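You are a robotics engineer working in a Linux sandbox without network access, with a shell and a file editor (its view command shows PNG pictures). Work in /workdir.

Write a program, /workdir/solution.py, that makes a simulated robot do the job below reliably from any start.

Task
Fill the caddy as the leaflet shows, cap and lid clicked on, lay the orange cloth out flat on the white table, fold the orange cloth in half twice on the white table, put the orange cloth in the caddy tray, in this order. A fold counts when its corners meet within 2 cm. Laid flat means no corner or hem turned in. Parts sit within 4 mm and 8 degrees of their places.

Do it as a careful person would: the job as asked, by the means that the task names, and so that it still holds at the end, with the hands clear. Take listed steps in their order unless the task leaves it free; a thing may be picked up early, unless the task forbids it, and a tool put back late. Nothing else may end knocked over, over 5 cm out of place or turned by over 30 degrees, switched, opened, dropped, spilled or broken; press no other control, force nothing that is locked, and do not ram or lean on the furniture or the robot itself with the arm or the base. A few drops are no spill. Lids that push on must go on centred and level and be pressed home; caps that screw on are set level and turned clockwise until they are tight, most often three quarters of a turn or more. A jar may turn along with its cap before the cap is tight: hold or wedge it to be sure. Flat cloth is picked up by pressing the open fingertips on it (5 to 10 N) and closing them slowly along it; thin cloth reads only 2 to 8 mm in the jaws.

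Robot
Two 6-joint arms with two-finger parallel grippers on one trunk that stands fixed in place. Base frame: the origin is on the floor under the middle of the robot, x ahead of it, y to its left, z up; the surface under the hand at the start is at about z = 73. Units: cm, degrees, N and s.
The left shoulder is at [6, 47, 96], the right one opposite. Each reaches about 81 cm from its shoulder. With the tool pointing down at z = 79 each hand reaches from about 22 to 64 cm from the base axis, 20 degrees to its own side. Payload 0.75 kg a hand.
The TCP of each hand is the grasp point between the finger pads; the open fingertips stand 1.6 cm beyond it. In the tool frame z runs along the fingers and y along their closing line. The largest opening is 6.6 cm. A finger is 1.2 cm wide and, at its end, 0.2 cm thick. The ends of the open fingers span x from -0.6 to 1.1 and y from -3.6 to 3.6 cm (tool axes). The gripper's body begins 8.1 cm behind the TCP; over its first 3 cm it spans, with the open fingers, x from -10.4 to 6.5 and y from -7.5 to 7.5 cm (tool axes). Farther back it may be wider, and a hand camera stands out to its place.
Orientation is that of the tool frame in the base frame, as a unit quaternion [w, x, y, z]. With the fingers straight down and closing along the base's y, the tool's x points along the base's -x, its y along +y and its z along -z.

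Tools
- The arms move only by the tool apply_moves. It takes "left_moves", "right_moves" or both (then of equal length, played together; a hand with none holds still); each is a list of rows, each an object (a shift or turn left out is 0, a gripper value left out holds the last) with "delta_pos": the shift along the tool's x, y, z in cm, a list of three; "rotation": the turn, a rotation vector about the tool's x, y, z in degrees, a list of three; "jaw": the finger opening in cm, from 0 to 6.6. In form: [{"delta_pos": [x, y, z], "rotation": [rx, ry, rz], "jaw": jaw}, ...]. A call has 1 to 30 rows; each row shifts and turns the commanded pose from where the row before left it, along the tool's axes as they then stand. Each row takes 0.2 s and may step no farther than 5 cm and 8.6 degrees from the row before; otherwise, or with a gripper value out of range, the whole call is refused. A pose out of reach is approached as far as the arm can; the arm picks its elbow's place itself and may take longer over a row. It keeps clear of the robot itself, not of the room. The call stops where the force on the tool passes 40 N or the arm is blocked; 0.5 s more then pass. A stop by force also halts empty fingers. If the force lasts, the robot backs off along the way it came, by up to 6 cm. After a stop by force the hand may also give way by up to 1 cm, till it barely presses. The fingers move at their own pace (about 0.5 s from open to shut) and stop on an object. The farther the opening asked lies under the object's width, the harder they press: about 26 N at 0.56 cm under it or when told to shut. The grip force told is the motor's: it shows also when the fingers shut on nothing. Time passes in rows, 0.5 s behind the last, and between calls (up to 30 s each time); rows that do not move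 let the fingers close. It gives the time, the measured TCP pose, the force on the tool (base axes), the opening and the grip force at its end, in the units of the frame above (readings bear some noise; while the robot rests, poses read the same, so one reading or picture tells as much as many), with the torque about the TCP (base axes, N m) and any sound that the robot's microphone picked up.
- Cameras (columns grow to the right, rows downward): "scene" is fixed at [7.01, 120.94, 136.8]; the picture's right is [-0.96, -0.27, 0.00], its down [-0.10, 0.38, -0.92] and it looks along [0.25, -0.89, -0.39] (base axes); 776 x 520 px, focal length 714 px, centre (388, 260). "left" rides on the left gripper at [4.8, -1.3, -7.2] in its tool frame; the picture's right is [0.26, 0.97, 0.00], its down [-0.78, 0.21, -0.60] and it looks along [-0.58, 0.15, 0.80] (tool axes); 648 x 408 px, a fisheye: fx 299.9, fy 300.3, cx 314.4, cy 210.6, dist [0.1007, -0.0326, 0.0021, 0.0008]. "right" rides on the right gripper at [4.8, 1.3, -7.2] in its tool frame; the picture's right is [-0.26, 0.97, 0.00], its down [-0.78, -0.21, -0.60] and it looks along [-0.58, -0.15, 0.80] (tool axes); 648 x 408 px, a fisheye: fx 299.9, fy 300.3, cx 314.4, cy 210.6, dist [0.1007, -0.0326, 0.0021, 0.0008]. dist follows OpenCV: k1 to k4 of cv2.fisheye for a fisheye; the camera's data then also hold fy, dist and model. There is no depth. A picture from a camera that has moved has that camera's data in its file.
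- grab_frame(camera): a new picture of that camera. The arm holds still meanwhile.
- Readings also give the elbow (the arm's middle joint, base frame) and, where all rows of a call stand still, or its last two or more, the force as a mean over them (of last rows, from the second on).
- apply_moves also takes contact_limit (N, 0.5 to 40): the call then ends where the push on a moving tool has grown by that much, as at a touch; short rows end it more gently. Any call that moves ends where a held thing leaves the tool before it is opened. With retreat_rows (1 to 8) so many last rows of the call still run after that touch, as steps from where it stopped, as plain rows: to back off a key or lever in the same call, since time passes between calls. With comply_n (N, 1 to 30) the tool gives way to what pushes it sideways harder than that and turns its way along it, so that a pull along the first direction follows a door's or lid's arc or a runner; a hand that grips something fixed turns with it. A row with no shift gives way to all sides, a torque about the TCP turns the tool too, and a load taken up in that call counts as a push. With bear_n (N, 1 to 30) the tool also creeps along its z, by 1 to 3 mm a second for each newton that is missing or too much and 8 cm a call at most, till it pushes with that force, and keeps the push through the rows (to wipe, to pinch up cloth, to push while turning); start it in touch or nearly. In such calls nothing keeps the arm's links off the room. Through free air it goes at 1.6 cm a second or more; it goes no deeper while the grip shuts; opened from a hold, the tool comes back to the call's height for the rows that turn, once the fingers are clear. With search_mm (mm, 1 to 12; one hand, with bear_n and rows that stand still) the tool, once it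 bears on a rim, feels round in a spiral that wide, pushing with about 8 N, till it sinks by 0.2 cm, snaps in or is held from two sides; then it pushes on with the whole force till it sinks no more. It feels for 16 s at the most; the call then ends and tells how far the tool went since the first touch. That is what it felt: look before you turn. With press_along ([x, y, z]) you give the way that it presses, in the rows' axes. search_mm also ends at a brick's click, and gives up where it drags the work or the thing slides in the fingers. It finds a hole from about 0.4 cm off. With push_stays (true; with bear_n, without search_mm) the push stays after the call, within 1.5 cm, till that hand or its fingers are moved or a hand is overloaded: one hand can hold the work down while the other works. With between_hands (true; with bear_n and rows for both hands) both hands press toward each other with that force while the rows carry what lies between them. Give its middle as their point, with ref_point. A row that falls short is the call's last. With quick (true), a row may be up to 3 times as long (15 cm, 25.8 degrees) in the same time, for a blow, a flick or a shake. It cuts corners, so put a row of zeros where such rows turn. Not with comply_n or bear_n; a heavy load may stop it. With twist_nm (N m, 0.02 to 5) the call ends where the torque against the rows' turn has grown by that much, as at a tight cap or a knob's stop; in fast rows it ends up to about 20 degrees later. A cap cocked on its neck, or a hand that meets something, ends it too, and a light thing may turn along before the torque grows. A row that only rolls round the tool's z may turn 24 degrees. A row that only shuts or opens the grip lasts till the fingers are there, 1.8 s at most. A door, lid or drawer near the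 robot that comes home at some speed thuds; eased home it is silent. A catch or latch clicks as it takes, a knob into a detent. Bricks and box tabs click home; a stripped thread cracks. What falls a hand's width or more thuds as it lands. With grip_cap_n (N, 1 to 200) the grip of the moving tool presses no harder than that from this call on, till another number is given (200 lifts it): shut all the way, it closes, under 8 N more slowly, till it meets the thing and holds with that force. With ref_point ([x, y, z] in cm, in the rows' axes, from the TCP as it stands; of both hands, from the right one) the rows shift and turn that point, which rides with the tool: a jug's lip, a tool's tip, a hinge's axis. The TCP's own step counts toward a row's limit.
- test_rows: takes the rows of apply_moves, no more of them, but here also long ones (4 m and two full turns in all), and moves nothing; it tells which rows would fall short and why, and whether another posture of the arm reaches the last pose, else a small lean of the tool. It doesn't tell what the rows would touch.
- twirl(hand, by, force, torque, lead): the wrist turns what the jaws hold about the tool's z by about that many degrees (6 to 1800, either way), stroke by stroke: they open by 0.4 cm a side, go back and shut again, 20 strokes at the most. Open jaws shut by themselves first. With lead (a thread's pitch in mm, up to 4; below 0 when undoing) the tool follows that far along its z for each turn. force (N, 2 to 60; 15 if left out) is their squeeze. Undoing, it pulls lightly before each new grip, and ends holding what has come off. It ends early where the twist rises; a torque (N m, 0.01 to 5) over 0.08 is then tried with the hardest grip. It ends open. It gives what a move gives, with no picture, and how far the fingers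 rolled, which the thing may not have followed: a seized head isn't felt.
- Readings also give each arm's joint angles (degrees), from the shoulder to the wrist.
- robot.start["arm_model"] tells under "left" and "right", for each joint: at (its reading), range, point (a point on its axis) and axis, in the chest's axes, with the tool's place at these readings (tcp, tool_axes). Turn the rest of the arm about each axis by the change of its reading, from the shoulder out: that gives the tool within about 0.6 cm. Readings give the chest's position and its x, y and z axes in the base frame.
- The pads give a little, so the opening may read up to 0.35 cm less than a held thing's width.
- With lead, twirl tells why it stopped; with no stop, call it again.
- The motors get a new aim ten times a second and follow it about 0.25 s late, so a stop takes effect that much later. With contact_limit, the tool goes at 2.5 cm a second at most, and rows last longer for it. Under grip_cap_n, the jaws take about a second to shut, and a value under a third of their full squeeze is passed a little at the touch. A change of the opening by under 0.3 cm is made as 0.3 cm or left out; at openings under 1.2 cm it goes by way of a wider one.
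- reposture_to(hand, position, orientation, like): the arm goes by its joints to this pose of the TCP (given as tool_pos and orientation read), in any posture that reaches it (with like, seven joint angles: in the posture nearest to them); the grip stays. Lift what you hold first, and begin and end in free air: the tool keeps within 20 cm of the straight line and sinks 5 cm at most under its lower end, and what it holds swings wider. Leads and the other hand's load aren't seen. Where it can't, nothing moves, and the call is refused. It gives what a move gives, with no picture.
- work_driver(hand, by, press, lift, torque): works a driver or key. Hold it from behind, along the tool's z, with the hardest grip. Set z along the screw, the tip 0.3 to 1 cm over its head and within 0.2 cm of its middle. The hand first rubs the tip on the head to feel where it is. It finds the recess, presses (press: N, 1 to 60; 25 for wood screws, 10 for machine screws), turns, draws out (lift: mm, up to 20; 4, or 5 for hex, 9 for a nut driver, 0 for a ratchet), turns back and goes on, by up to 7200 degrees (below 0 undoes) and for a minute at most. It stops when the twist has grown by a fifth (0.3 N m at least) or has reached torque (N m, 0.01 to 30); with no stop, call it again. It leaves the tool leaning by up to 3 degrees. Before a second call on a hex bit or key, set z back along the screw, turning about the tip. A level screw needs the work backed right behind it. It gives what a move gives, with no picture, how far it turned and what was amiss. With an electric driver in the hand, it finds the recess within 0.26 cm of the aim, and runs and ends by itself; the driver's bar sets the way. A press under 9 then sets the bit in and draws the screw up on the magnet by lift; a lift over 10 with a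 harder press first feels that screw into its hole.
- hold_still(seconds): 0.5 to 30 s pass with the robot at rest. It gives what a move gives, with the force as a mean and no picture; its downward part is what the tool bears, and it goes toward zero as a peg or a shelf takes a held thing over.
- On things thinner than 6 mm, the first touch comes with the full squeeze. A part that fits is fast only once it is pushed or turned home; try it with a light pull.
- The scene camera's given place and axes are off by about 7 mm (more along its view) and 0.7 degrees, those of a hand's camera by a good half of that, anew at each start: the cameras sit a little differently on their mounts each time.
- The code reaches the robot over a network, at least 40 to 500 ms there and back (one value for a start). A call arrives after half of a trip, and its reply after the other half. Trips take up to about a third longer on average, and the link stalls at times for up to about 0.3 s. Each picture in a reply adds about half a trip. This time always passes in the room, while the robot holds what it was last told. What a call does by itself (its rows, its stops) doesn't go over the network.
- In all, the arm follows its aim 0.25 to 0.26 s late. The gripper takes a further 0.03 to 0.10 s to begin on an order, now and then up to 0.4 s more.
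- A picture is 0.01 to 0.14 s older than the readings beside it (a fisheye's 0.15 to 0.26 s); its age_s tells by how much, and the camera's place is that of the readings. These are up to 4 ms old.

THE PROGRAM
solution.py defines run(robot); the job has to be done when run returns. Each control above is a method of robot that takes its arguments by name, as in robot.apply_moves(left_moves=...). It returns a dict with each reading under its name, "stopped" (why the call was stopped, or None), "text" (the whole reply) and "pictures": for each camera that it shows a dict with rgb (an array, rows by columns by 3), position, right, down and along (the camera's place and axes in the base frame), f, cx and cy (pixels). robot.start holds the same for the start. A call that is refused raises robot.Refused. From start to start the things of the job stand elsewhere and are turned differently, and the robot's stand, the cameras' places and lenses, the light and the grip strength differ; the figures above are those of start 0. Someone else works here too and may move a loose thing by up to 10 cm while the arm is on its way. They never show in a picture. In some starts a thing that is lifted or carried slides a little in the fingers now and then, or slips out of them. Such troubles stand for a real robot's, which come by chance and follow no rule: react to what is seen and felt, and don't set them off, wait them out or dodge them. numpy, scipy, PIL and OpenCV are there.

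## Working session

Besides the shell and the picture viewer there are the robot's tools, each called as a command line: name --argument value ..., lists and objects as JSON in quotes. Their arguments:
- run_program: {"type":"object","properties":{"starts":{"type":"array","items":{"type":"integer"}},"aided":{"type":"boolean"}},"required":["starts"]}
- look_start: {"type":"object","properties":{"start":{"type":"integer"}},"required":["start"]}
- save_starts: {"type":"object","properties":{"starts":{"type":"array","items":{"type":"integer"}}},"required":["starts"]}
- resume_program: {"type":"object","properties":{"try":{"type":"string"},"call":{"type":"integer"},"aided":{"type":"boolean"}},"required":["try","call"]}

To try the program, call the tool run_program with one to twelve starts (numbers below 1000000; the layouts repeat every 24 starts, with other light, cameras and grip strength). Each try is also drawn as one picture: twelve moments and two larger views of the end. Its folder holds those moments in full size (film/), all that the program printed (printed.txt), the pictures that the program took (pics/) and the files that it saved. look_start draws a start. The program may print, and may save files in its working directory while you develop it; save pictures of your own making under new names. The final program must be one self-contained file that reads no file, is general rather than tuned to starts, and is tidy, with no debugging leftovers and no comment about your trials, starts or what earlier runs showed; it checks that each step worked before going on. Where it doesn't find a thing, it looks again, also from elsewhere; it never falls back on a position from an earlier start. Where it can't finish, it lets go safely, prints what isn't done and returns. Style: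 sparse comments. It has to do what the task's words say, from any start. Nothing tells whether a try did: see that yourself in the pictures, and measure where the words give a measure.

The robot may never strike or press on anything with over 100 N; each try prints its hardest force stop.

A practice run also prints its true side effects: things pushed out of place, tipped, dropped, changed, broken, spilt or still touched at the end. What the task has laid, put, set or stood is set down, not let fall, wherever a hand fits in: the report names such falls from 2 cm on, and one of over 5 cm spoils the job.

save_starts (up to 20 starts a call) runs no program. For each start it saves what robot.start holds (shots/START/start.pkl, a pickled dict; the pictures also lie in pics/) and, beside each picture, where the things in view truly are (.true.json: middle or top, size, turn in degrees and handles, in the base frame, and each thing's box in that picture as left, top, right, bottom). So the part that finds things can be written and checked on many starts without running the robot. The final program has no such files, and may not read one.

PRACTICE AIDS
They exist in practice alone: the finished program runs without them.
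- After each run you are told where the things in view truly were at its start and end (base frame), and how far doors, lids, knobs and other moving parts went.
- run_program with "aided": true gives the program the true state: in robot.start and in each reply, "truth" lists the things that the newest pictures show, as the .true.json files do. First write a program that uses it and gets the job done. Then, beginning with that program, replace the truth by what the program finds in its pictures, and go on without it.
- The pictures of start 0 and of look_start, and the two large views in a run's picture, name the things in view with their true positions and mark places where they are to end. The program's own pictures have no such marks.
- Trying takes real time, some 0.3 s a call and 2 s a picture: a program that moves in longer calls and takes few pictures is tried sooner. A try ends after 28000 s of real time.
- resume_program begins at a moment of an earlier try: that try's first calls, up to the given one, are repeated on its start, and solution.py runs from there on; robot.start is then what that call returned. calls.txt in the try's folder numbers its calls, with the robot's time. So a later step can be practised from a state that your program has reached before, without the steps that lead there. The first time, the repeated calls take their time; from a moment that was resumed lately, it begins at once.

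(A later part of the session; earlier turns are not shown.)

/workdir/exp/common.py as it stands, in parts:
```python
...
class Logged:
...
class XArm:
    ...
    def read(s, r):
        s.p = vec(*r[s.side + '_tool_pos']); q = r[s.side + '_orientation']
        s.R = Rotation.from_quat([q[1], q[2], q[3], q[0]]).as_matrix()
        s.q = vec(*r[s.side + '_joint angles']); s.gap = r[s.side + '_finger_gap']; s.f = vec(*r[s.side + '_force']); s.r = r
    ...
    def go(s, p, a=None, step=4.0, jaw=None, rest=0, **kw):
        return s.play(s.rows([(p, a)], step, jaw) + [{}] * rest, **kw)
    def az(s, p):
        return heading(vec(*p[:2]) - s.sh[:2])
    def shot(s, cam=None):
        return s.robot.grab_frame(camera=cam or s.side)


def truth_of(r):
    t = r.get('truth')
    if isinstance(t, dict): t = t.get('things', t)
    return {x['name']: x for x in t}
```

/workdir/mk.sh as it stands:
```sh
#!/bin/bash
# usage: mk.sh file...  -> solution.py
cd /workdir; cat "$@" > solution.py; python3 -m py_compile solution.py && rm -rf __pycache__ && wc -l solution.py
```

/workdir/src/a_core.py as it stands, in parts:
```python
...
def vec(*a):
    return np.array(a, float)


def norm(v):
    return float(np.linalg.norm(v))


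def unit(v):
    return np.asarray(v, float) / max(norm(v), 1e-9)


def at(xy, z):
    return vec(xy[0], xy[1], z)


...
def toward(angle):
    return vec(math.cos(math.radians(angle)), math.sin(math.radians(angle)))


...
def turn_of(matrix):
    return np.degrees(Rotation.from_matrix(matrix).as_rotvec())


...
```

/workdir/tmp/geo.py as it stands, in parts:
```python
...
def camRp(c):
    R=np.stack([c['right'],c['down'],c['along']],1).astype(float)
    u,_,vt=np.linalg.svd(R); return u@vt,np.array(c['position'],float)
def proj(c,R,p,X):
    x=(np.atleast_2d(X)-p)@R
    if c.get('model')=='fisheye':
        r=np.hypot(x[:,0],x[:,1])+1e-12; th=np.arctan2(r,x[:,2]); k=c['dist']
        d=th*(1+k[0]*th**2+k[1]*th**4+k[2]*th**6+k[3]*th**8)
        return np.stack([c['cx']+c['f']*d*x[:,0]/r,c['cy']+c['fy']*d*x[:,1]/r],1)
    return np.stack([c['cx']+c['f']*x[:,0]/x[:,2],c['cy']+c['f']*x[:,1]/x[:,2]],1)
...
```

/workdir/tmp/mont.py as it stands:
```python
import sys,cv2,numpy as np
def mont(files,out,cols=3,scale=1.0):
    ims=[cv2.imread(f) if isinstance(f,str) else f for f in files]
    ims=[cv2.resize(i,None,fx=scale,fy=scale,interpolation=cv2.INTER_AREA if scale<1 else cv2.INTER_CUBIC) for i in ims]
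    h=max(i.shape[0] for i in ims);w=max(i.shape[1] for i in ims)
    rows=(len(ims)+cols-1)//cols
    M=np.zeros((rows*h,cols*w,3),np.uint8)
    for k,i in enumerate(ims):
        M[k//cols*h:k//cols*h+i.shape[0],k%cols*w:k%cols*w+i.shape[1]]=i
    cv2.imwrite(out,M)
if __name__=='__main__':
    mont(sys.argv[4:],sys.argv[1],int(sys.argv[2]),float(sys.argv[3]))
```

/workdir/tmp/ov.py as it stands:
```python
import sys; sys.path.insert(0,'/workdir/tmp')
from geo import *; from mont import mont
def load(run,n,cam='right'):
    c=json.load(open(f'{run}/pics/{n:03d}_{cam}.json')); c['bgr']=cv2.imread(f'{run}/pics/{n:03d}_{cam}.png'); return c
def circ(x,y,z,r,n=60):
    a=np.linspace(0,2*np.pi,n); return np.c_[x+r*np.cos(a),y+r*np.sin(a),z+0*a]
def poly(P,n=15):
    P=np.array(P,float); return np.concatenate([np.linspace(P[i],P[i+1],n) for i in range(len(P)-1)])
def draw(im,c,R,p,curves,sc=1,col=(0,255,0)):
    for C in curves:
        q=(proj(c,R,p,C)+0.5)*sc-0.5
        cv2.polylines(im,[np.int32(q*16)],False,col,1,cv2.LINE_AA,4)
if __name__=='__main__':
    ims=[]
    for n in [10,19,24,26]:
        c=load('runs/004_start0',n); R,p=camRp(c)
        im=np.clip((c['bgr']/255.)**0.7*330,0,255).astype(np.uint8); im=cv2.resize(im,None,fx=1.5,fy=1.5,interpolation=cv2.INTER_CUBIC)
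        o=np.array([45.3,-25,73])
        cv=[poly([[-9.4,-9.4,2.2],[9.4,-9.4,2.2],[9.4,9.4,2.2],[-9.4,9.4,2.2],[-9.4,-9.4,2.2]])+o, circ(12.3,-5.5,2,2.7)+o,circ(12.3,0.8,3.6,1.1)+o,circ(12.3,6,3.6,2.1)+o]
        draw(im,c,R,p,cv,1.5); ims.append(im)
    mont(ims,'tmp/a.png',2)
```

View /workdir/tmp/a.png

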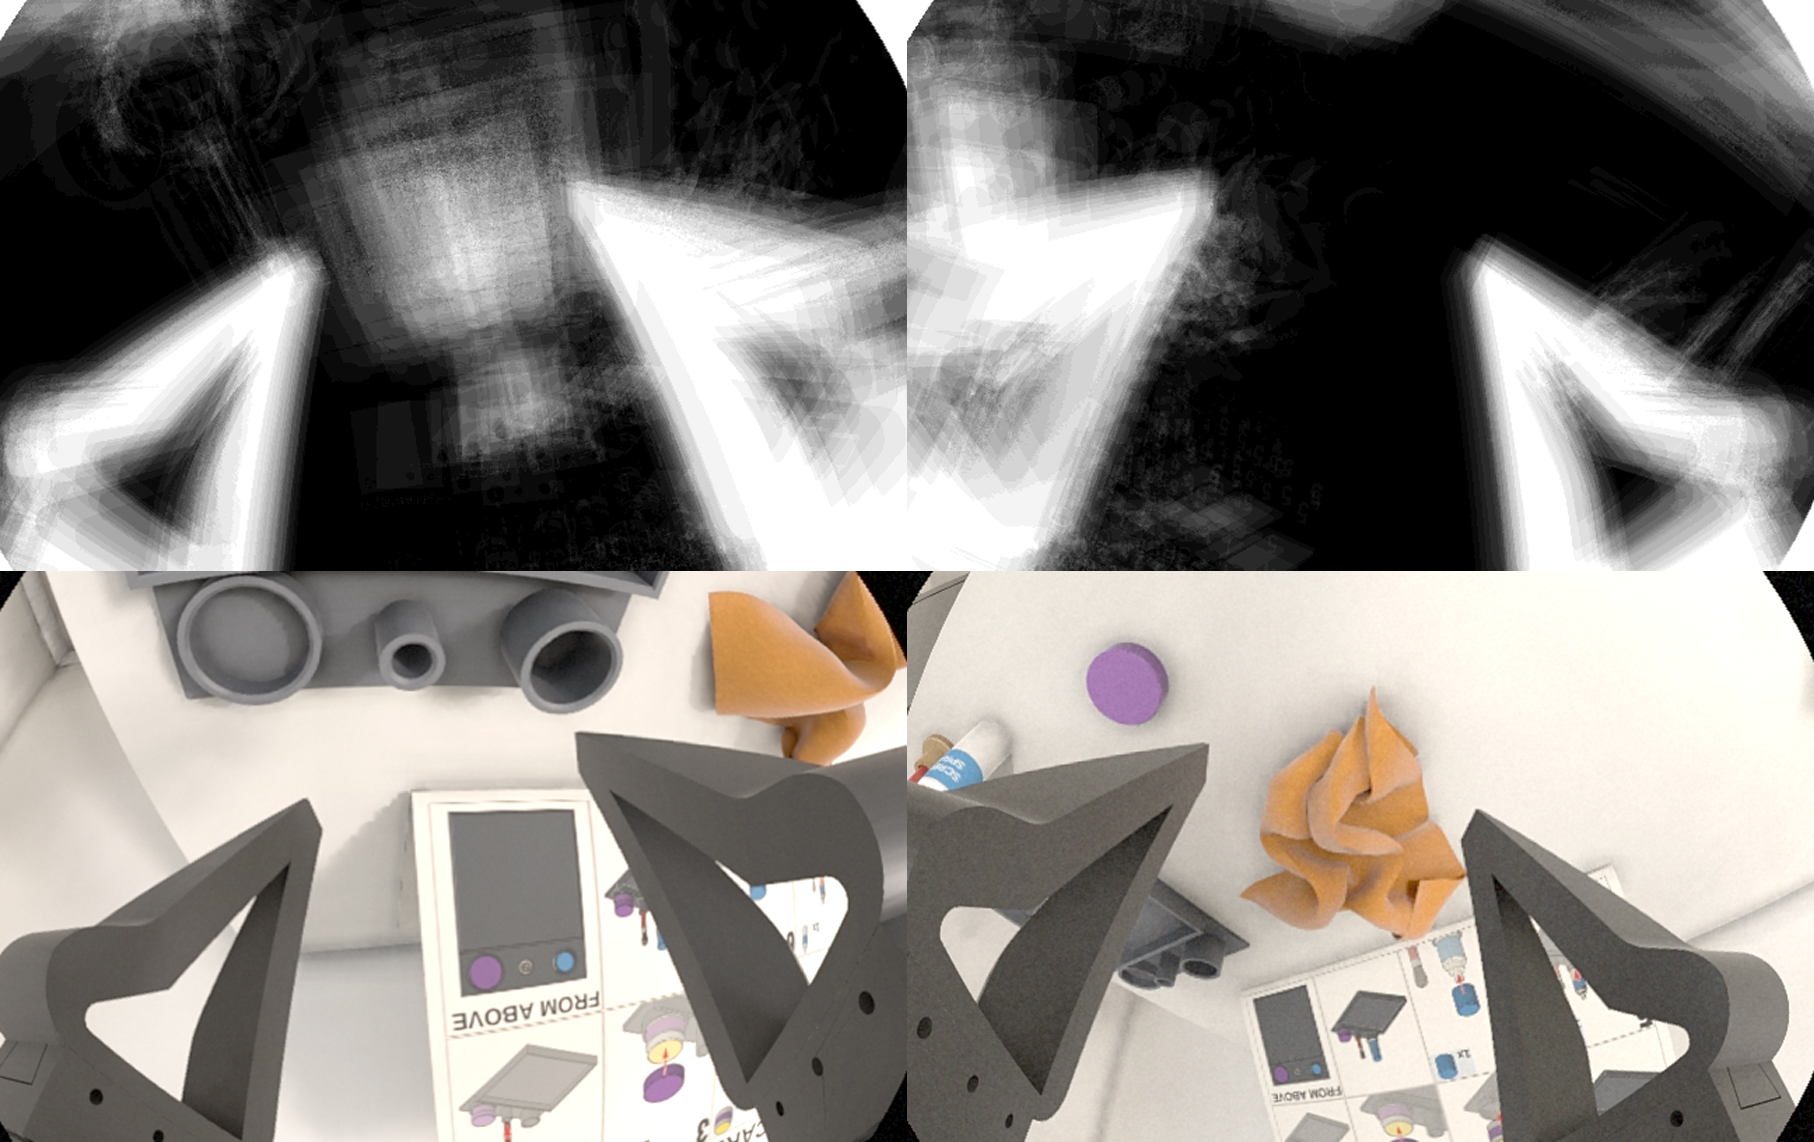

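```bash
cd /workdir; python3 - <<'E'
import sys; sys.path.insert(0,'/workdir/tmp')
from ov import *
for s in range(6):
  for cam in ['right','left']:
    d=pickle.load(open(f'shots/{s}/start.pkl','rb'));q=d[cam+'_orientation'];Rt=Rot.from_quat([q[1],q[2],q[3],q[0]]).as_matrix()
    c=d['pictures'][cam];R,p=camRp(c);print(s,cam,(Rt.T@(p-d[cam+'_tool_pos'])).round(2),np.degrees(Rot.from_matrix(Rt.T@R).as_rotvec()).round(2),c['f'],c['fy'],c['cx'],c['cy'],c['dist'], proj(c,R,p,d[cam+'_tool_pos']+np.array([[.6,3.3,1.6],[-.6,3.3,1.6],[.6,-3.3,1.6],[-.6,-3.3,1.6]])@Rt.T).round(0).ravel())
E
cat > exp/e2.py <<'E'

def run(robot):
    robot = Logged(robot)
    T = truth_of(robot.start)
    L, Rr = XArm(robot, 'left'), XArm(robot, 'right')
    c = vec(*T['cleaning caddy']['centre'])
    L.go([40, c[1] + 48, 86], [0, -30], rest=1); L.shot()
    for j in (4.5, 3.0, 1.2, 0.0):
        L.go(L.cp, jaw=j, rest=3); L.shot(); print(L.gap, end=' ')
    L.go([35, 40, 100], [0, 0], jaw=6.6)
    for n in ['putty tin', 'putty lid', 'dust brush', 'screen spray', 'spray cap']:
        p = vec(*T[n]['centre']); top = T[n]['foot_top_z'][1]
        if norm(p[:2] - Rr.sh[:2]) > 64: continue
        yaw = Rr.az(p)
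        Rr.go(at(Rr.cp, 92)); Rr.go(at(p, 92), [yaw, 15])
        Rr.go(at(p - at(toward(yaw) * 2, 0), top + 6), [yaw, 15], rest=1); Rr.shot()
        Rr.go(at(p, top + 2.8), [yaw, 15], rest=1); Rr.shot()
E
./mk.sh src/a_core.py exp/common.py exp/e2.py
```

```text
0 right [ 4.74  1.2  -7.26] [-25.73 -33.49 100.83] 299.9 300.3 314.4 210.6 [ 0.1007 -0.0326  0.0021  0.0008] [411. 131. 415. 164. 220. 177. 234. 204.]
0 left [ 4.91 -1.36 -7.25] [-31.31 -23.97  72.33] 299.9 300.3 314.4 210.6 [ 0.1007 -0.0326  0.0021  0.0008] [410. 182. 397. 209. 221. 137. 218. 169.]
1 right [ 4.82  1.13 -7.29] [-25.77 -33.45 100.81] 299.9 300.3 314.4 210.6 [ 0.1007 -0.0326  0.0021  0.0008] [413. 133. 416. 165. 223. 178. 236. 205.]
1 left [ 4.93 -1.27 -7.26] [-31.24 -24.01  72.41] 299.9 300.3 314.4 210.6 [ 0.1007 -0.0326  0.0021  0.0008] [408. 182. 395. 209. 219. 137. 216. 169.]
2 right [ 4.8   1.17 -7.25] [-25.7  -33.56 100.8 ] 299.9 300.3 314.4 210.6 [ 0.1007 -0.0326  0.0021  0.0008] [413. 133. 416. 165. 222. 178. 235. 205.]
2 left [ 4.94 -1.27 -7.26] [-31.04 -24.08  72.45] 299.9 300.3 314.4 210.6 [ 0.1007 -0.0326  0.0021  0.0008] [409. 183. 396. 210. 220. 138. 217. 170.]
3 right [ 4.72  1.22 -7.28] [-25.74 -33.43 100.76] 299.9 300.3 314.4 210.6 [ 0.1007 -0.0326  0.0021  0.0008] [410. 131. 414. 163. 220. 177. 233. 204.]
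3 left [ 4.89 -1.36 -7.28] [-31.22 -23.97  72.41] 299.9 300.3 314.4 210.6 [ 0.1007 -0.0326  0.0021  0.0008] [411. 182. 397. 208. 222. 137. 218. 168.]
4 right [ 4.82  1.19 -7.26] [-25.68 -33.38 100.93] 299.9 300.3 314.4 210.6 [ 0.1007 -0.0326  0.0021  0.0008] [412. 134. 415. 166. 221. 180. 235. 207.]
4 left [ 4.88 -1.24 -7.27] [-31.1  -23.98  72.46] 299.9 300.3 314.4 210.6 [ 0.1007 -0.0326  0.0021  0.0008] [408. 181. 395. 208. 219. 136. 216. 168.]
5 right [ 4.88  1.37 -7.25] [-25.77 -33.31 100.75] 299.9 300.3 314.4 210.6 [ 0.1007 -0.0326  0.0021  0.0008] [406. 137. 409. 169. 217. 182. 230. 209.]
5 left [ 4.75 -1.25 -7.25] [-31.22 -23.91  72.35] 299.9 300.3 314.4 210.6 [ 0.1007 -0.0326  0.0021  0.0008] [409. 178. 396. 205. 218. 132. 215. 165.]
144 solution.py
```

run_program --starts '[2,3,4,5]' --aided true

```text
start 2: the program ran to its end; ended at 38 s after 41 calls; force stops 0; side effects: none; picture: runs/005_start2/film.png
truly, at the start (base frame, cm): screen spray middle [43.1, -11.5, 77.8], turned -151.0 degrees; dust brush middle [33.8, -34.1, 79.1], turned -112.0 degrees; putty tin middle [32.3, -24.2, 74.8], turned 30.0 degrees; spray cap middle [30.9, -12.7, 74.5], turned 98.0 degrees; putty lid middle [40.0, 2.9, 73.6], turned -162.0 degrees; orange cloth middle [57.7, -3.4, 74.9], its own corners [[48.7, 0.8, 73.7], [50.6, -4.4, 73.1], [65.1, -11.0, 73.1], [60.6, 4.2, 73.1]], 24% lying open; white table top [61.8, 23.0, 73.0], turned -90.0 degrees; caddy tray top [50.3, -30.0, 73.6], turned -90.0 degrees; brush stand middle [33.8, -34.1, 74.2], turned -112.0 degrees; cleaning caddy middle [53.2, -30.0, 74.8], turned -90.0 degrees
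truly, at the end (base frame, cm): screen spray middle [43.1, -11.5, 77.8], turned -151.0 degrees; dust brush middle [33.8, -34.1, 79.1], turned -112.0 degrees; putty tin middle [32.3, -24.2, 74.8], turned 30.0 degrees; spray cap middle [30.9, -12.7, 74.5], turned 98.0 degrees; putty lid middle [40.0, 2.9, 73.6], turned -162.0 degrees; orange cloth middle [57.7, -3.4, 74.9], its own corners [[48.7, 0.8, 73.7], [50.6, -4.4, 73.1], [65.1, -11.0, 73.1], [60.6, 4.2, 73.1]], 24% lying open; white table top [61.8, 23.0, 73.0], turned -90.0 degrees; caddy tray top [50.3, -30.0, 73.6], turned -90.0 degrees; brush stand middle [33.8, -34.1, 74.2], turned -112.0 degrees; cleaning caddy middle [53.2, -30.0, 74.8], turned -90.0 degrees; green t-shirt middle [55.2, 44.2, 76.5], its own corners (two of the hem, then the upper outer ends) [[57.6, 38.1, 73.1], [52.9, 43.2, 73.1], [56.2, 54.9, 73.1], [59.0, 46.6, 73.1]], the middle of its top edge [57.3, 45.8, 80.7], 17% lying open
4.5 3.01 1.21 0.0

start 3: the program ran to its end; ended at 41 s after 41 calls; force stops 0; side effects: none; picture: runs/005_start3/film.png
truly, at the start (base frame, cm): screen spray middle [38.6, -0.6, 77.8], turned -166.0 degrees; dust brush middle [35.6, -30.5, 79.1], turned -90.0 degrees; putty tin middle [36.0, -37.6, 74.8], turned -133.0 degrees; spray cap middle [44.0, -13.2, 74.5], turned -169.0 degrees; putty lid middle [34.1, -23.5, 73.6], turned 7.0 degrees; orange cloth middle [55.2, -5.3, 75.1], its own corners [[46.6, -1.1, 73.1], [49.5, -5.8, 73.1], [62.3, -12.0, 73.1], [53.9, 0.9, 73.1]], 22% lying open; white table top [61.8, 23.0, 73.0], turned -90.0 degrees; caddy tray top [50.3, -30.0, 73.6], turned -90.0 degrees; brush stand middle [35.6, -30.5, 74.2], turned -90.0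 degrees; cleaning caddy middle [53.2, -30.0, 74.8], turned -90.0 degrees
truly, at the end (base frame, cm): screen spray middle [38.6, -0.6, 77.8], turned -166.0 degrees; putty tin middle [36.0, -37.6, 74.8], turned -133.0 degrees; spray cap middle [44.0, -13.2, 74.5], turned -169.0 degrees; putty lid middle [34.1, -23.5, 73.6], turned 7.0 degrees; orange cloth middle [55.2, -5.3, 75.1], its own corners [[46.6, -1.1, 73.1], [49.5, -5.8, 73.1], [62.3, -12.0, 73.1], [53.9, 0.9, 73.1]], 22% lying open; white table top [61.8, 23.0, 73.0], turned -90.0 degrees; caddy tray top [50.3, -30.0, 73.6], turned -90.0 degrees; cleaning caddy middle [53.2, -30.0, 74.8], turned -90.0 degrees; brush stand middle [35.6, -30.5, 74.2], turned -90.0 degrees; green t-shirt middle [55.2, 44.1, 76.5], its own corners (two of the hem, then the upper outer ends) [[57.6, 38.1, 73.1], [52.9, 43.2, 73.1], [56.2, 54.9, 73.1], [59.1, 46.6, 73.1]], the middle of its top edge [57.4, 45.7, 80.7], 17% lying open; leaflet middle [77.7, -20.1, 86.3], turned -89.0 degrees
4.51 2.99 1.21 0.0

start 4: the program ran to its end; ended at 39 s after 41 calls; force stops 0; side effects: none; picture: runs/005_start4/film.png
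truly, at the start (base frame, cm): screen spray middle [33.1, -2.9, 77.8], turned 67.0 degrees; dust brush middle [31.0, -20.8, 79.1], turned -72.0 degrees; putty tin middle [29.4, -28.5, 74.8], turned -75.0 degrees; spray cap middle [38.6, 3.6, 74.5], turned 68.0 degrees; putty lid middle [30.3, -11.4, 73.6], turned 38.0 degrees; orange cloth middle [48.9, 9.7, 74.8], its own corners [[38.5, 13.6, 73.6], [43.1, 8.2, 73.1], [56.1, 2.9, 73.1], [51.9, 17.5, 74.5]], 26% lying open; white table top [56.8, 33.0, 73.0], turned -90.0 degrees; caddy tray top [45.3, -20.0, 73.6], turned -90.0 degrees; brush stand middle [31.0, -20.8, 74.2], turned -72.0 degrees; cleaning caddy middle [48.2, -20.0, 74.8], turned -90.0 degrees; leaflet middle [74.0, -4.1, 86.3], turned -90.0 degrees
truly, at the end (base frame, cm): screen spray middle [33.1, -2.9, 77.8], turned 67.0 degrees; dust brush middle [31.0, -20.8, 79.1], turned -72.0 degrees; putty tin middle [29.4, -28.5, 74.8], turned -75.0 degrees; spray cap middle [38.6, 3.6, 74.5], turned 68.0 degrees; putty lid middle [30.3, -11.4, 73.6], turned 38.0 degrees; orange cloth middle [48.9, 9.7, 74.8], its own corners [[38.5, 13.6, 73.6], [43.1, 8.2, 73.1], [56.1, 2.9, 73.1], [51.9, 17.5, 74.5]], 26% lying open; white table top [56.8, 33.0, 73.0], turned -90.0 degrees; caddy tray top [45.3, -20.0, 73.6], turned -90.0 degrees; brush stand middle [31.0, -20.8, 74.2], turned -72.0 degrees; cleaning caddy middle [48.2, -20.0, 74.8], turned -90.0 degrees; green t-shirt middle [50.2, 54.2, 76.5], its own corners (two of the hem, then the upper outer ends) [[52.6, 48.1, 73.1], [47.9, 53.2, 73.1], [51.2, 64.9, 73.1], [54.0, 56.6, 73.1]], the middle of its top edge [52.3, 55.7, 80.7], 17% lying open; leaflet middle [74.0, -4.1, 86.3], turned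 -90.0 degrees
4.5 3.0 1.2 0.0

start 5: the program ran to its end; ended at 38 s after 35 calls; force stops 0; side effects: none; picture: runs/005_start5/film.png
truly, at the start (base frame, cm): screen spray middle [35.6, -4.5, 77.8], turned 3.0 degrees; dust brush middle [29.7, -16.1, 79.1], turned -90.0 degrees; putty tin middle [29.3, -27.2, 74.8], turned -111.0 degrees; spray cap middle [36.2, 15.4, 74.5], turned -96.0 degrees; putty lid middle [33.2, 5.5, 73.6], turned 2.0 degrees; orange cloth middle [52.7, 2.6, 74.3], its own corners [[44.3, 9.6, 73.2], [45.3, 2.9, 73.1], [56.2, -6.5, 73.1], [57.3, 7.2, 74.5]], 30% lying open; white table top [56.8, 33.0, 73.0], turned -90.0 degrees; caddy tray top [45.3, -20.0, 73.6], turned -90.0 degrees; brush stand middle [29.7, -16.1, 74.2], turned -90.0 degrees; cleaning caddy middle [48.2, -20.0, 74.8], turned -90.0 degrees
truly, at the end (base frame, cm): screen spray middle [35.6, -4.5, 77.8], turned 3.0 degrees; dust brush middle [29.7, -16.1, 79.1], turned -90.0 degrees; putty tin middle [29.3, -27.2, 74.8], turned -111.0 degrees; spray cap middle [36.2, 15.4, 74.5], turned -96.0 degrees; putty lid middle [33.2, 5.5, 73.6], turned 2.0 degrees; orange cloth middle [52.7, 2.6, 74.3], its own corners [[44.3, 9.6, 73.2], [45.3, 2.9, 73.1], [56.2, -6.5, 73.1], [57.3, 7.2, 74.5]], 30% lying open; white table top [56.8, 33.0, 73.0], turned -90.0 degrees; caddy tray top [45.3, -20.0, 73.6], turned -90.0 degrees; brush stand middle [29.7, -16.1, 74.2], turned -90.0 degrees; cleaning caddy middle [48.2, -20.0, 74.8], turned -90.0 degrees; green t-shirt middle [50.2, 54.1, 76.5], its own corners (two of the hem, then the upper outer ends) [[52.6, 48.1, 73.1], [47.9, 53.2, 73.1], [51.2, 64.9, 73.1], [54.1, 56.6, 73.1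]], the middle of its top edge [52.4, 55.7, 80.7], 17% lying open; leaflet middle [75.8, -7.7, 86.3], turned -91.0 degrees
4.51 3.0 1.18 0.0
```

```bash
cd /workdir; python3 - <<'E'
import sys,glob; sys.path.insert(0,'/workdir/tmp')
from ov import *
fs=sorted(glob.glob('runs/005_start3/pics/*.png'))[3:]
ims=[cv2.imread(f) for f in fs]
L=[ims[0],ims[2],ims[4]]
mont(L,'tmp/b.png',3)
mont([i[:330,150:480] for i in ims[5:]],'tmp/a.png',5,1.15)
a=cv2.imread('tmp/a.png');b=cv2.imread('tmp/b.png');b=cv2.resize(b,(a.shape[1],int(b.shape[0]*a.shape[1]/b.shape[1])))
cv2.imwrite('tmp/a.png',np.clip((np.vstack([b,a])/255.)**0.8*290,0,255).astype(np.uint8));print([f[-13:] for f in fs])
E
```

```text
['/002_left.png', '/004_left.png', '/007_left.png', '/009_left.png', '/011_left.png', '017_right.png', '020_right.png', '024_right.png', '027_right.png', '031_right.png', '034_right.png', '038_right.png', '041_right.png', '046_right.png', '048_right.png']
```

View /workdir/tmp/a.png

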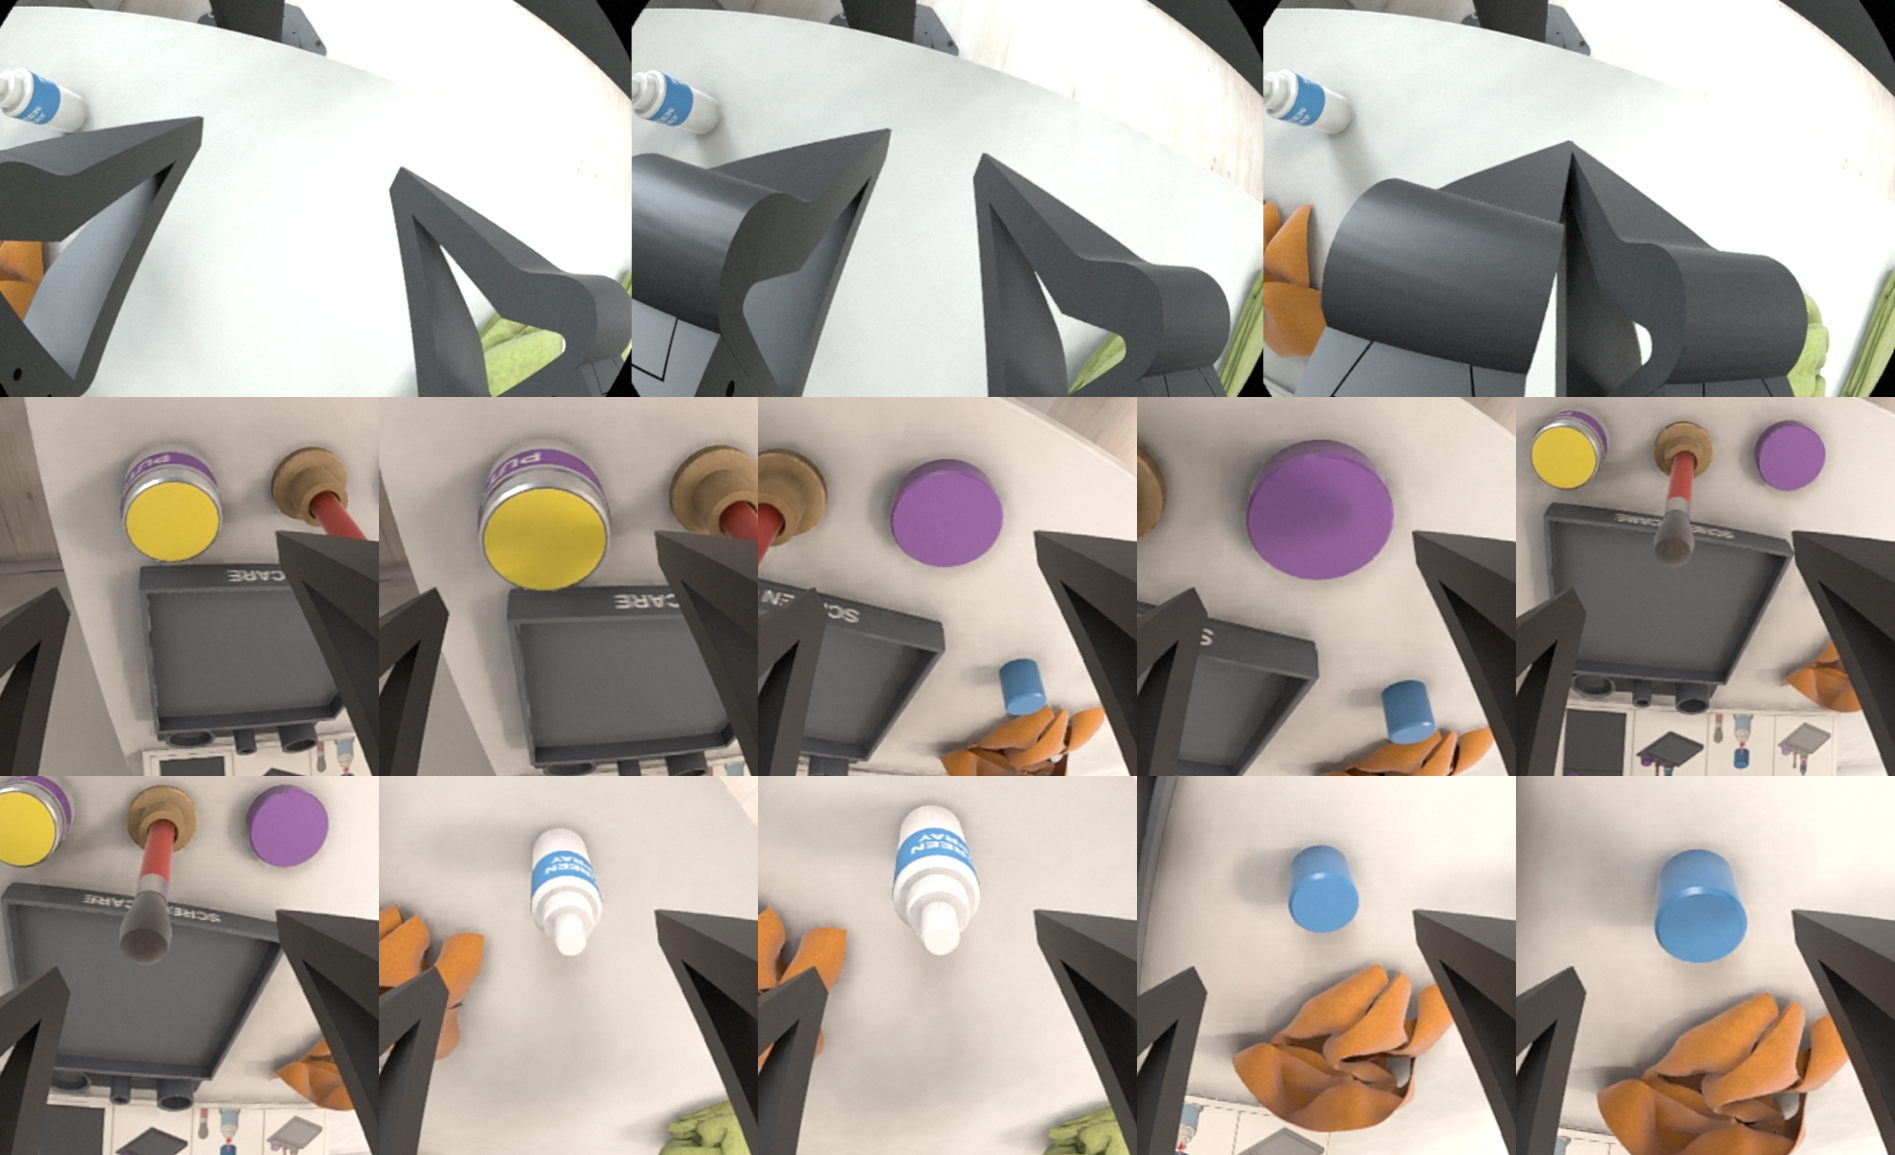

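```bash
cd /workdir; cat > src/b_view.py <<'E'


# ---------------------------------------------------------------- pictures

class View:
    """A picture and the pose of the camera that took it."""

    def __init__(self, picture):
        self.rgb = cv2.GaussianBlur(np.asarray(picture['rgb'], np.float32), (0, 0), 0.8)
        self.grey = self.rgb.mean(2)
        u, _, vt = np.linalg.svd(np.column_stack([picture['right'], picture['down'], picture['along']]))
        self.R, self.p = u @ vt, vec(*picture['position'])
        self.focal = vec(picture['f'], picture.get('fy', picture['f']))
        self.centre = vec(picture['cx'], picture['cy'])
        self.angle = np.linspace(0, 1.5, 600)
        if picture.get('model') == 'fisheye':
            self.radius = self.angle * np.polyval(np.r_[np.ravel(picture['dist'])[::-1], 1], self.angle ** 2)
        else:
            self.radius = np.tan(self.angle)
        rows, cols = np.indices(self.grey.shape)
        self.clear = np.hypot((cols - self.centre[0]) / self.focal[0], (rows - self.centre[1]) / self.focal[1]) < 1.08
        self.clear[:2] = self.clear[-2:] = self.clear[:, :2] = self.clear[:, -2:] = False

    def image_of(self, local):
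        r = np.hypot(local[..., 0], local[..., 1]) + 1e-9
        scale = np.interp(np.arctan2(r, local[..., 2]), self.angle, self.radius) / r
        return self.centre + self.focal * local[..., :2] * scale[..., None]

    def pixels(self, points):
        return self.image_of((np.asarray(points, float) - self.p) @ self.R)

    def rays(self, pixels):
        q = (np.asarray(pixels, float) - self.centre) / self.focal
        r = np.hypot(q[..., 0], q[..., 1]) + 1e-9
        angle = np.interp(r, self.radius, self.angle)
        return np.concatenate([q * (np.sin(angle) / r)[..., None], np.cos(angle)[..., None]], -1) @ self.R.T

    def on_level(self, pixels, z):
        d = self.rays(pixels)
        return self.p + d * ((z - self.p[2]) / np.minimum(d[..., 2], -1e-3))[..., None]

    def sees(self, pixels):
        return sample(self.clear.view(np.uint8), pixels, cv2.INTER_NEAREST) > 0


def sample(image, pixels, mode=cv2.INTER_LINEAR):
    q = np.asarray(pixels, np.float32)
    flat = q.reshape(-1, 2)
    padded = np.zeros((max(1, -(-len(flat) // 256)) * 256, 2), np.float32)
    padded[:len(flat)] = flat
    out = cv2.remap(image, padded.reshape(-1, 256, 2), None, mode)
    return out.reshape(-1, *image.shape[2:])[:len(flat)].reshape(q.shape[:-1] + image.shape[2:])


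def segment(a, b, step):
    """Points along a line, each with a close neighbour that gives its direction."""
    a, b = np.asarray(a, float), np.asarray(b, float)
    n = max(2, int(norm(b - a) / step))
    points = a + np.outer((np.arange(n) + 0.5) / n, b - a)
    return np.stack([points, points + 0.01 * unit(b - a)], 1)


def arc(centre, radius, start=0.0, end=2 * math.pi, n=48):
    a = (start + (end - start) * (np.arange(n) + 0.5) / n)[:, None] + vec(0, 0.01 * np.sign(end - start))
    return centre + radius * np.stack([np.cos(a), np.sin(a), 0 * a], -1)


def normals_of(pairs):
    t = pairs[:, 1] - pairs[:, 0]
    return np.column_stack([t[:, 1], -t[:, 0]]) / (np.linalg.norm(t, axis=1, keepdims=True) + 1e-12)


def nearest_edges(image, pixels, normals, signs, reach, least):
    """Offset along each normal to the best step of the given sign, and whether there is one."""
    steps = np.arange(-reach - 2, reach + 3)
    profile = sample(image, pixels[:, None] + steps[None, :, None] * normals[:, None])
    slope = (profile[:, 2:] - profile[:, :-2]) * np.reshape(signs, (-1, 1))
    left, mid, right = slope[:, :-2], slope[:, 1:-1], slope[:, 2:]
    steps = steps[2:-2]
    peaks = np.where((mid >= left) & (mid > right) & (mid > least), np.sqrt(np.abs(mid)), 0)
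    peaks = peaks * np.exp(-0.5 * (steps / (0.6 * reach + 0.5)) ** 2)
    k, rows = peaks.argmax(1), np.arange(len(pixels))
    a, b, c = left[rows, k], mid[rows, k], right[rows, k]
    return steps[k] + np.clip(0.5 * (c - a) / np.maximum(2 * b - a - c, 1e-6), -0.5, 0.5), peaks[rows, k] > 0


def fit_edges(image, edges, x, prior, reaches, least):
    """Fits parameters x so that a model's edges lie on the picture's.

    edges(x) gives the signs of the edges in view and a function from parameters to their pixel pairs.
    prior is (mean, spread) of x. Gives x, the share of edge points that fit, and their number.
    """
    x = np.array(x, float)
    mean, spread = (np.asarray(a, float) for a in prior)
    share, count = 0.0, 0
    for reach in reaches:
        signs, place = edges(x)
        if len(signs) < 8:
            return x, 0.0, 0
        pairs = place(x)
        base, normals = pairs[:, 0], normals_of(pairs)
        offset, found = nearest_edges(image, base, normals, signs, reach, least)
        jac = np.column_stack([((place(x + 1e-3 * e)[:, 0] - base) * normals).sum(1) / 1e-3 for e in np.eye(len(x))])
        step, miss = np.zeros(len(x)), offset
        for width in (reach, 0.5 * reach, 0.3 * reach, 0.2 * reach + 0.2):
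            w = found / (1 + (miss / width) ** 2) ** 2 / (0.15 * reach + 0.7) ** 2
            step = np.linalg.solve(jac.T @ (w[:, None] * jac) + np.diag(spread ** -2),
                                   jac.T @ (w * offset) + (mean - x) * spread ** -2)
            miss = offset - jac @ step
        x = x + step
        count = int((found & (np.abs(miss) < 1.2)).sum())
        share = count / len(signs)
    return x, share, count
E
cat > tmp/dev.py <<'E'
import sys,glob,json,pickle,os
sys.path.insert(0,'/workdir/tmp')
from mont import mont
for _f in sorted(glob.glob('/workdir/src/[a-z]_*.py')): exec(compile(open(_f).read(),_f,'exec'))
np.set_printoptions(precision=2,suppress=True,linewidth=170)
def pic(run,n,cam):
    c=json.load(open(f'{run}/pics/{n:03d}_{cam}.json')); c['rgb']=cv2.imread(f'{run}/pics/{n:03d}_{cam}.png')[:,:,::-1]; return c
def log(run):
    f=open(run+'/log.pkl','rb');o=[]
    while True:
        try:o.append(pickle.load(f))
        except Exception: return o
def shots(run,cam=None):
    """(n,cam,picture,last readings,truth) for each picture of a run"""
    files=sorted(glob.glob(run+'/pics/*.png'),key=lambda f:int(os.path.basename(f).split('_')[0]));o=[];last=None
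    js=[(f,json.load(open(f[:-3]+'json'))) for f in files]; k=0
    for e in log(run):
        r=e[3]
        if 'left_tool_pos' in r: last=r
        for c,p in (r.get('pictures') or {}).items():
            m=[i for i,(f,j) in enumerate(js) if f.endswith(c+'.png') and np.allclose(j['position'],p['position']) and j['age_s']==p['age_s']]
            if not m: continue
            f=js.pop(m[0])[0]
            if cam and c!=cam: continue
            o.append((int(os.path.basename(f).split('_')[0]),c,dict(p,rgb=cv2.imread(f)[:,:,::-1]),last,{t['name']:t for t in r.get('truth',[])}))
    return o
def canvas(v,sc=1.5,g=0.75):
    return cv2.resize(np.clip((v.rgb[:,:,::-1]/255.)**g*290,0,255).astype(np.uint8),None,fx=sc,fy=sc,interpolation=cv2.INTER_CUBIC)
def dots(im,px,sc=1.5,col=(0,255,0),r=1):
    for q in np.reshape(px,(-1,2)):
        if np.all(np.abs(q)<5000): cv2.circle(im,tuple(np.int32(((q+.5)*sc-.5)*16)),int(r*16),col,-1,cv2.LINE_AA,4)
E
cat > tmp/f1.py <<'E'
exec(open('/workdir/tmp/dev.py').read())
# mount as reported, within one run
for run in ['runs/005_start3','runs/005_start2']:
  for n,c,p,r,T in shots(run)[1:12:2]:
    if c=='scene':continue
    q=r[c+'_orientation'];Rt=Rotation.from_quat([q[1],q[2],q[3],q[0]]).as_matrix();v=View(p)
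    print(n,c,Rt.T@(v.p-r[c+'_tool_pos']),turn_of(Rt.T@v.R))
# hand-picked finger points, start 3, left camera
S={n:(View(p),r) for n,c,p,r,T in shots('runs/005_start3','left')}
k=1944/1895
pts={'A':{(2,-1):(202,117),(2,1):(401,167),(7,-1):(890-631.7,129),(7,1):(983-631.7,153)},
'B':{(2,-1):(202,141),(2,1):(390,190),(7,-1):(889-631.7,155),(7,1):(974-631.7,178)},
'neck':{(2,1):(527,269),(7,1):(1080-631.7,258),(11,1):(1625-1263.3,241),(2,-1):(64,175),(7,-1):(797-631.7,196)},
'heel':{(2,-1):(77,374),(7,-1):(795-631.7,372)}}
def loc(P,n,sg,d):
    v,r=S[n];q=r['left_orientation'];Rt=Rotation.from_quat([q[1],q[2],q[3],q[0]]).as_matrix()
    return v.pixels(r['left_tool_pos']+Rt@(vec(P[0],sg*(P[1]+r['left_finger_gap']/2),P[2])-d))
def res(x):
    o=[]
    for i,(nm,ob) in enumerate(pts.items()):
        for (n,sg),uv in ob.items(): o+=list(loc(x[3+3*i:6+3*i],n,sg,x[:3])-vec(*uv)*k)
    return o+[x[0]*10,x[2]*10]
s=least_squares(res,np.r_[0,0,0,.6,0,1.6,-.6,0,1.6,1,2,-4,0,1,-5]);print(s.x.reshape(-1,3),np.abs(s.fun).max())
E
python3 tmp/f1.py
```

```text
0 right [ 4.72  1.22 -7.28] [-25.74 -33.43 100.76]
2 left [ 4.89 -1.33 -7.22] [-31.16 -24.06  72.34]
7 left [ 4.89 -1.34 -7.22] [-31.1  -24.05  72.38]
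11 left [ 4.89 -1.35 -7.21] [-31.08 -24.06  72.38]
20 right [ 4.73  1.21 -7.25] [-25.78 -33.43 100.77]
27 right [ 4.76  1.14 -7.25] [-25.75 -33.41 100.71]
0 right [ 4.8   1.17 -7.25] [-25.7  -33.56 100.8 ]
2 left [ 4.97 -1.29 -7.23] [-31.2  -24.    72.51]
7 left [ 4.96 -1.28 -7.21] [-31.15 -24.07  72.4 ]
11 left [ 4.94 -1.3  -7.23] [-31.16 -24.04  72.4 ]
20 right [ 4.89  1.18 -7.27] [-25.53 -33.48 100.74]
27 right [ 4.92  1.17 -7.32] [-25.61 -33.5  100.88]
[[-0.    0.43 -0.  ]
 [ 1.3  -0.03  1.07]
 [ 0.56 -0.15  0.78]
 [ 2.34  0.63 -4.2 ]
 [-1.61  0.78 -5.38]] 13.359681583723159
```

```bash
cd /workdir; cat >> tmp/f1.py <<'E'
print(np.reshape(s.fun[:-2],(-1,2)))
ims=[]
for n in (2,4,7,9,11):
    v=S[n][0]; ims.append(canvas(v,3,0.6)[300:660,500:1350])
mont(ims,'tmp/a.png',2)
E
python3 tmp/f1.py | tail -16
```

```text
 [-1.61  0.78 -5.38]] 13.359681583723159
[[ -1.63   0.25]
 [  0.03  -1.3 ]
 [  0.04   1.02]
 [ -0.9   -0.67]
 [ -2.55   2.56]
 [  0.93  -2.41]
 [ -0.54   1.21]
 [ -2.07  -2.59]
 [ -5.28  -0.72]
 [  1.13  -2.05]
 [  4.02  -0.55]
 [ -5.    -1.14]
 [  4.61   4.  ]
 [  4.8  -13.36]
 [ -3.25  13.17]]
```

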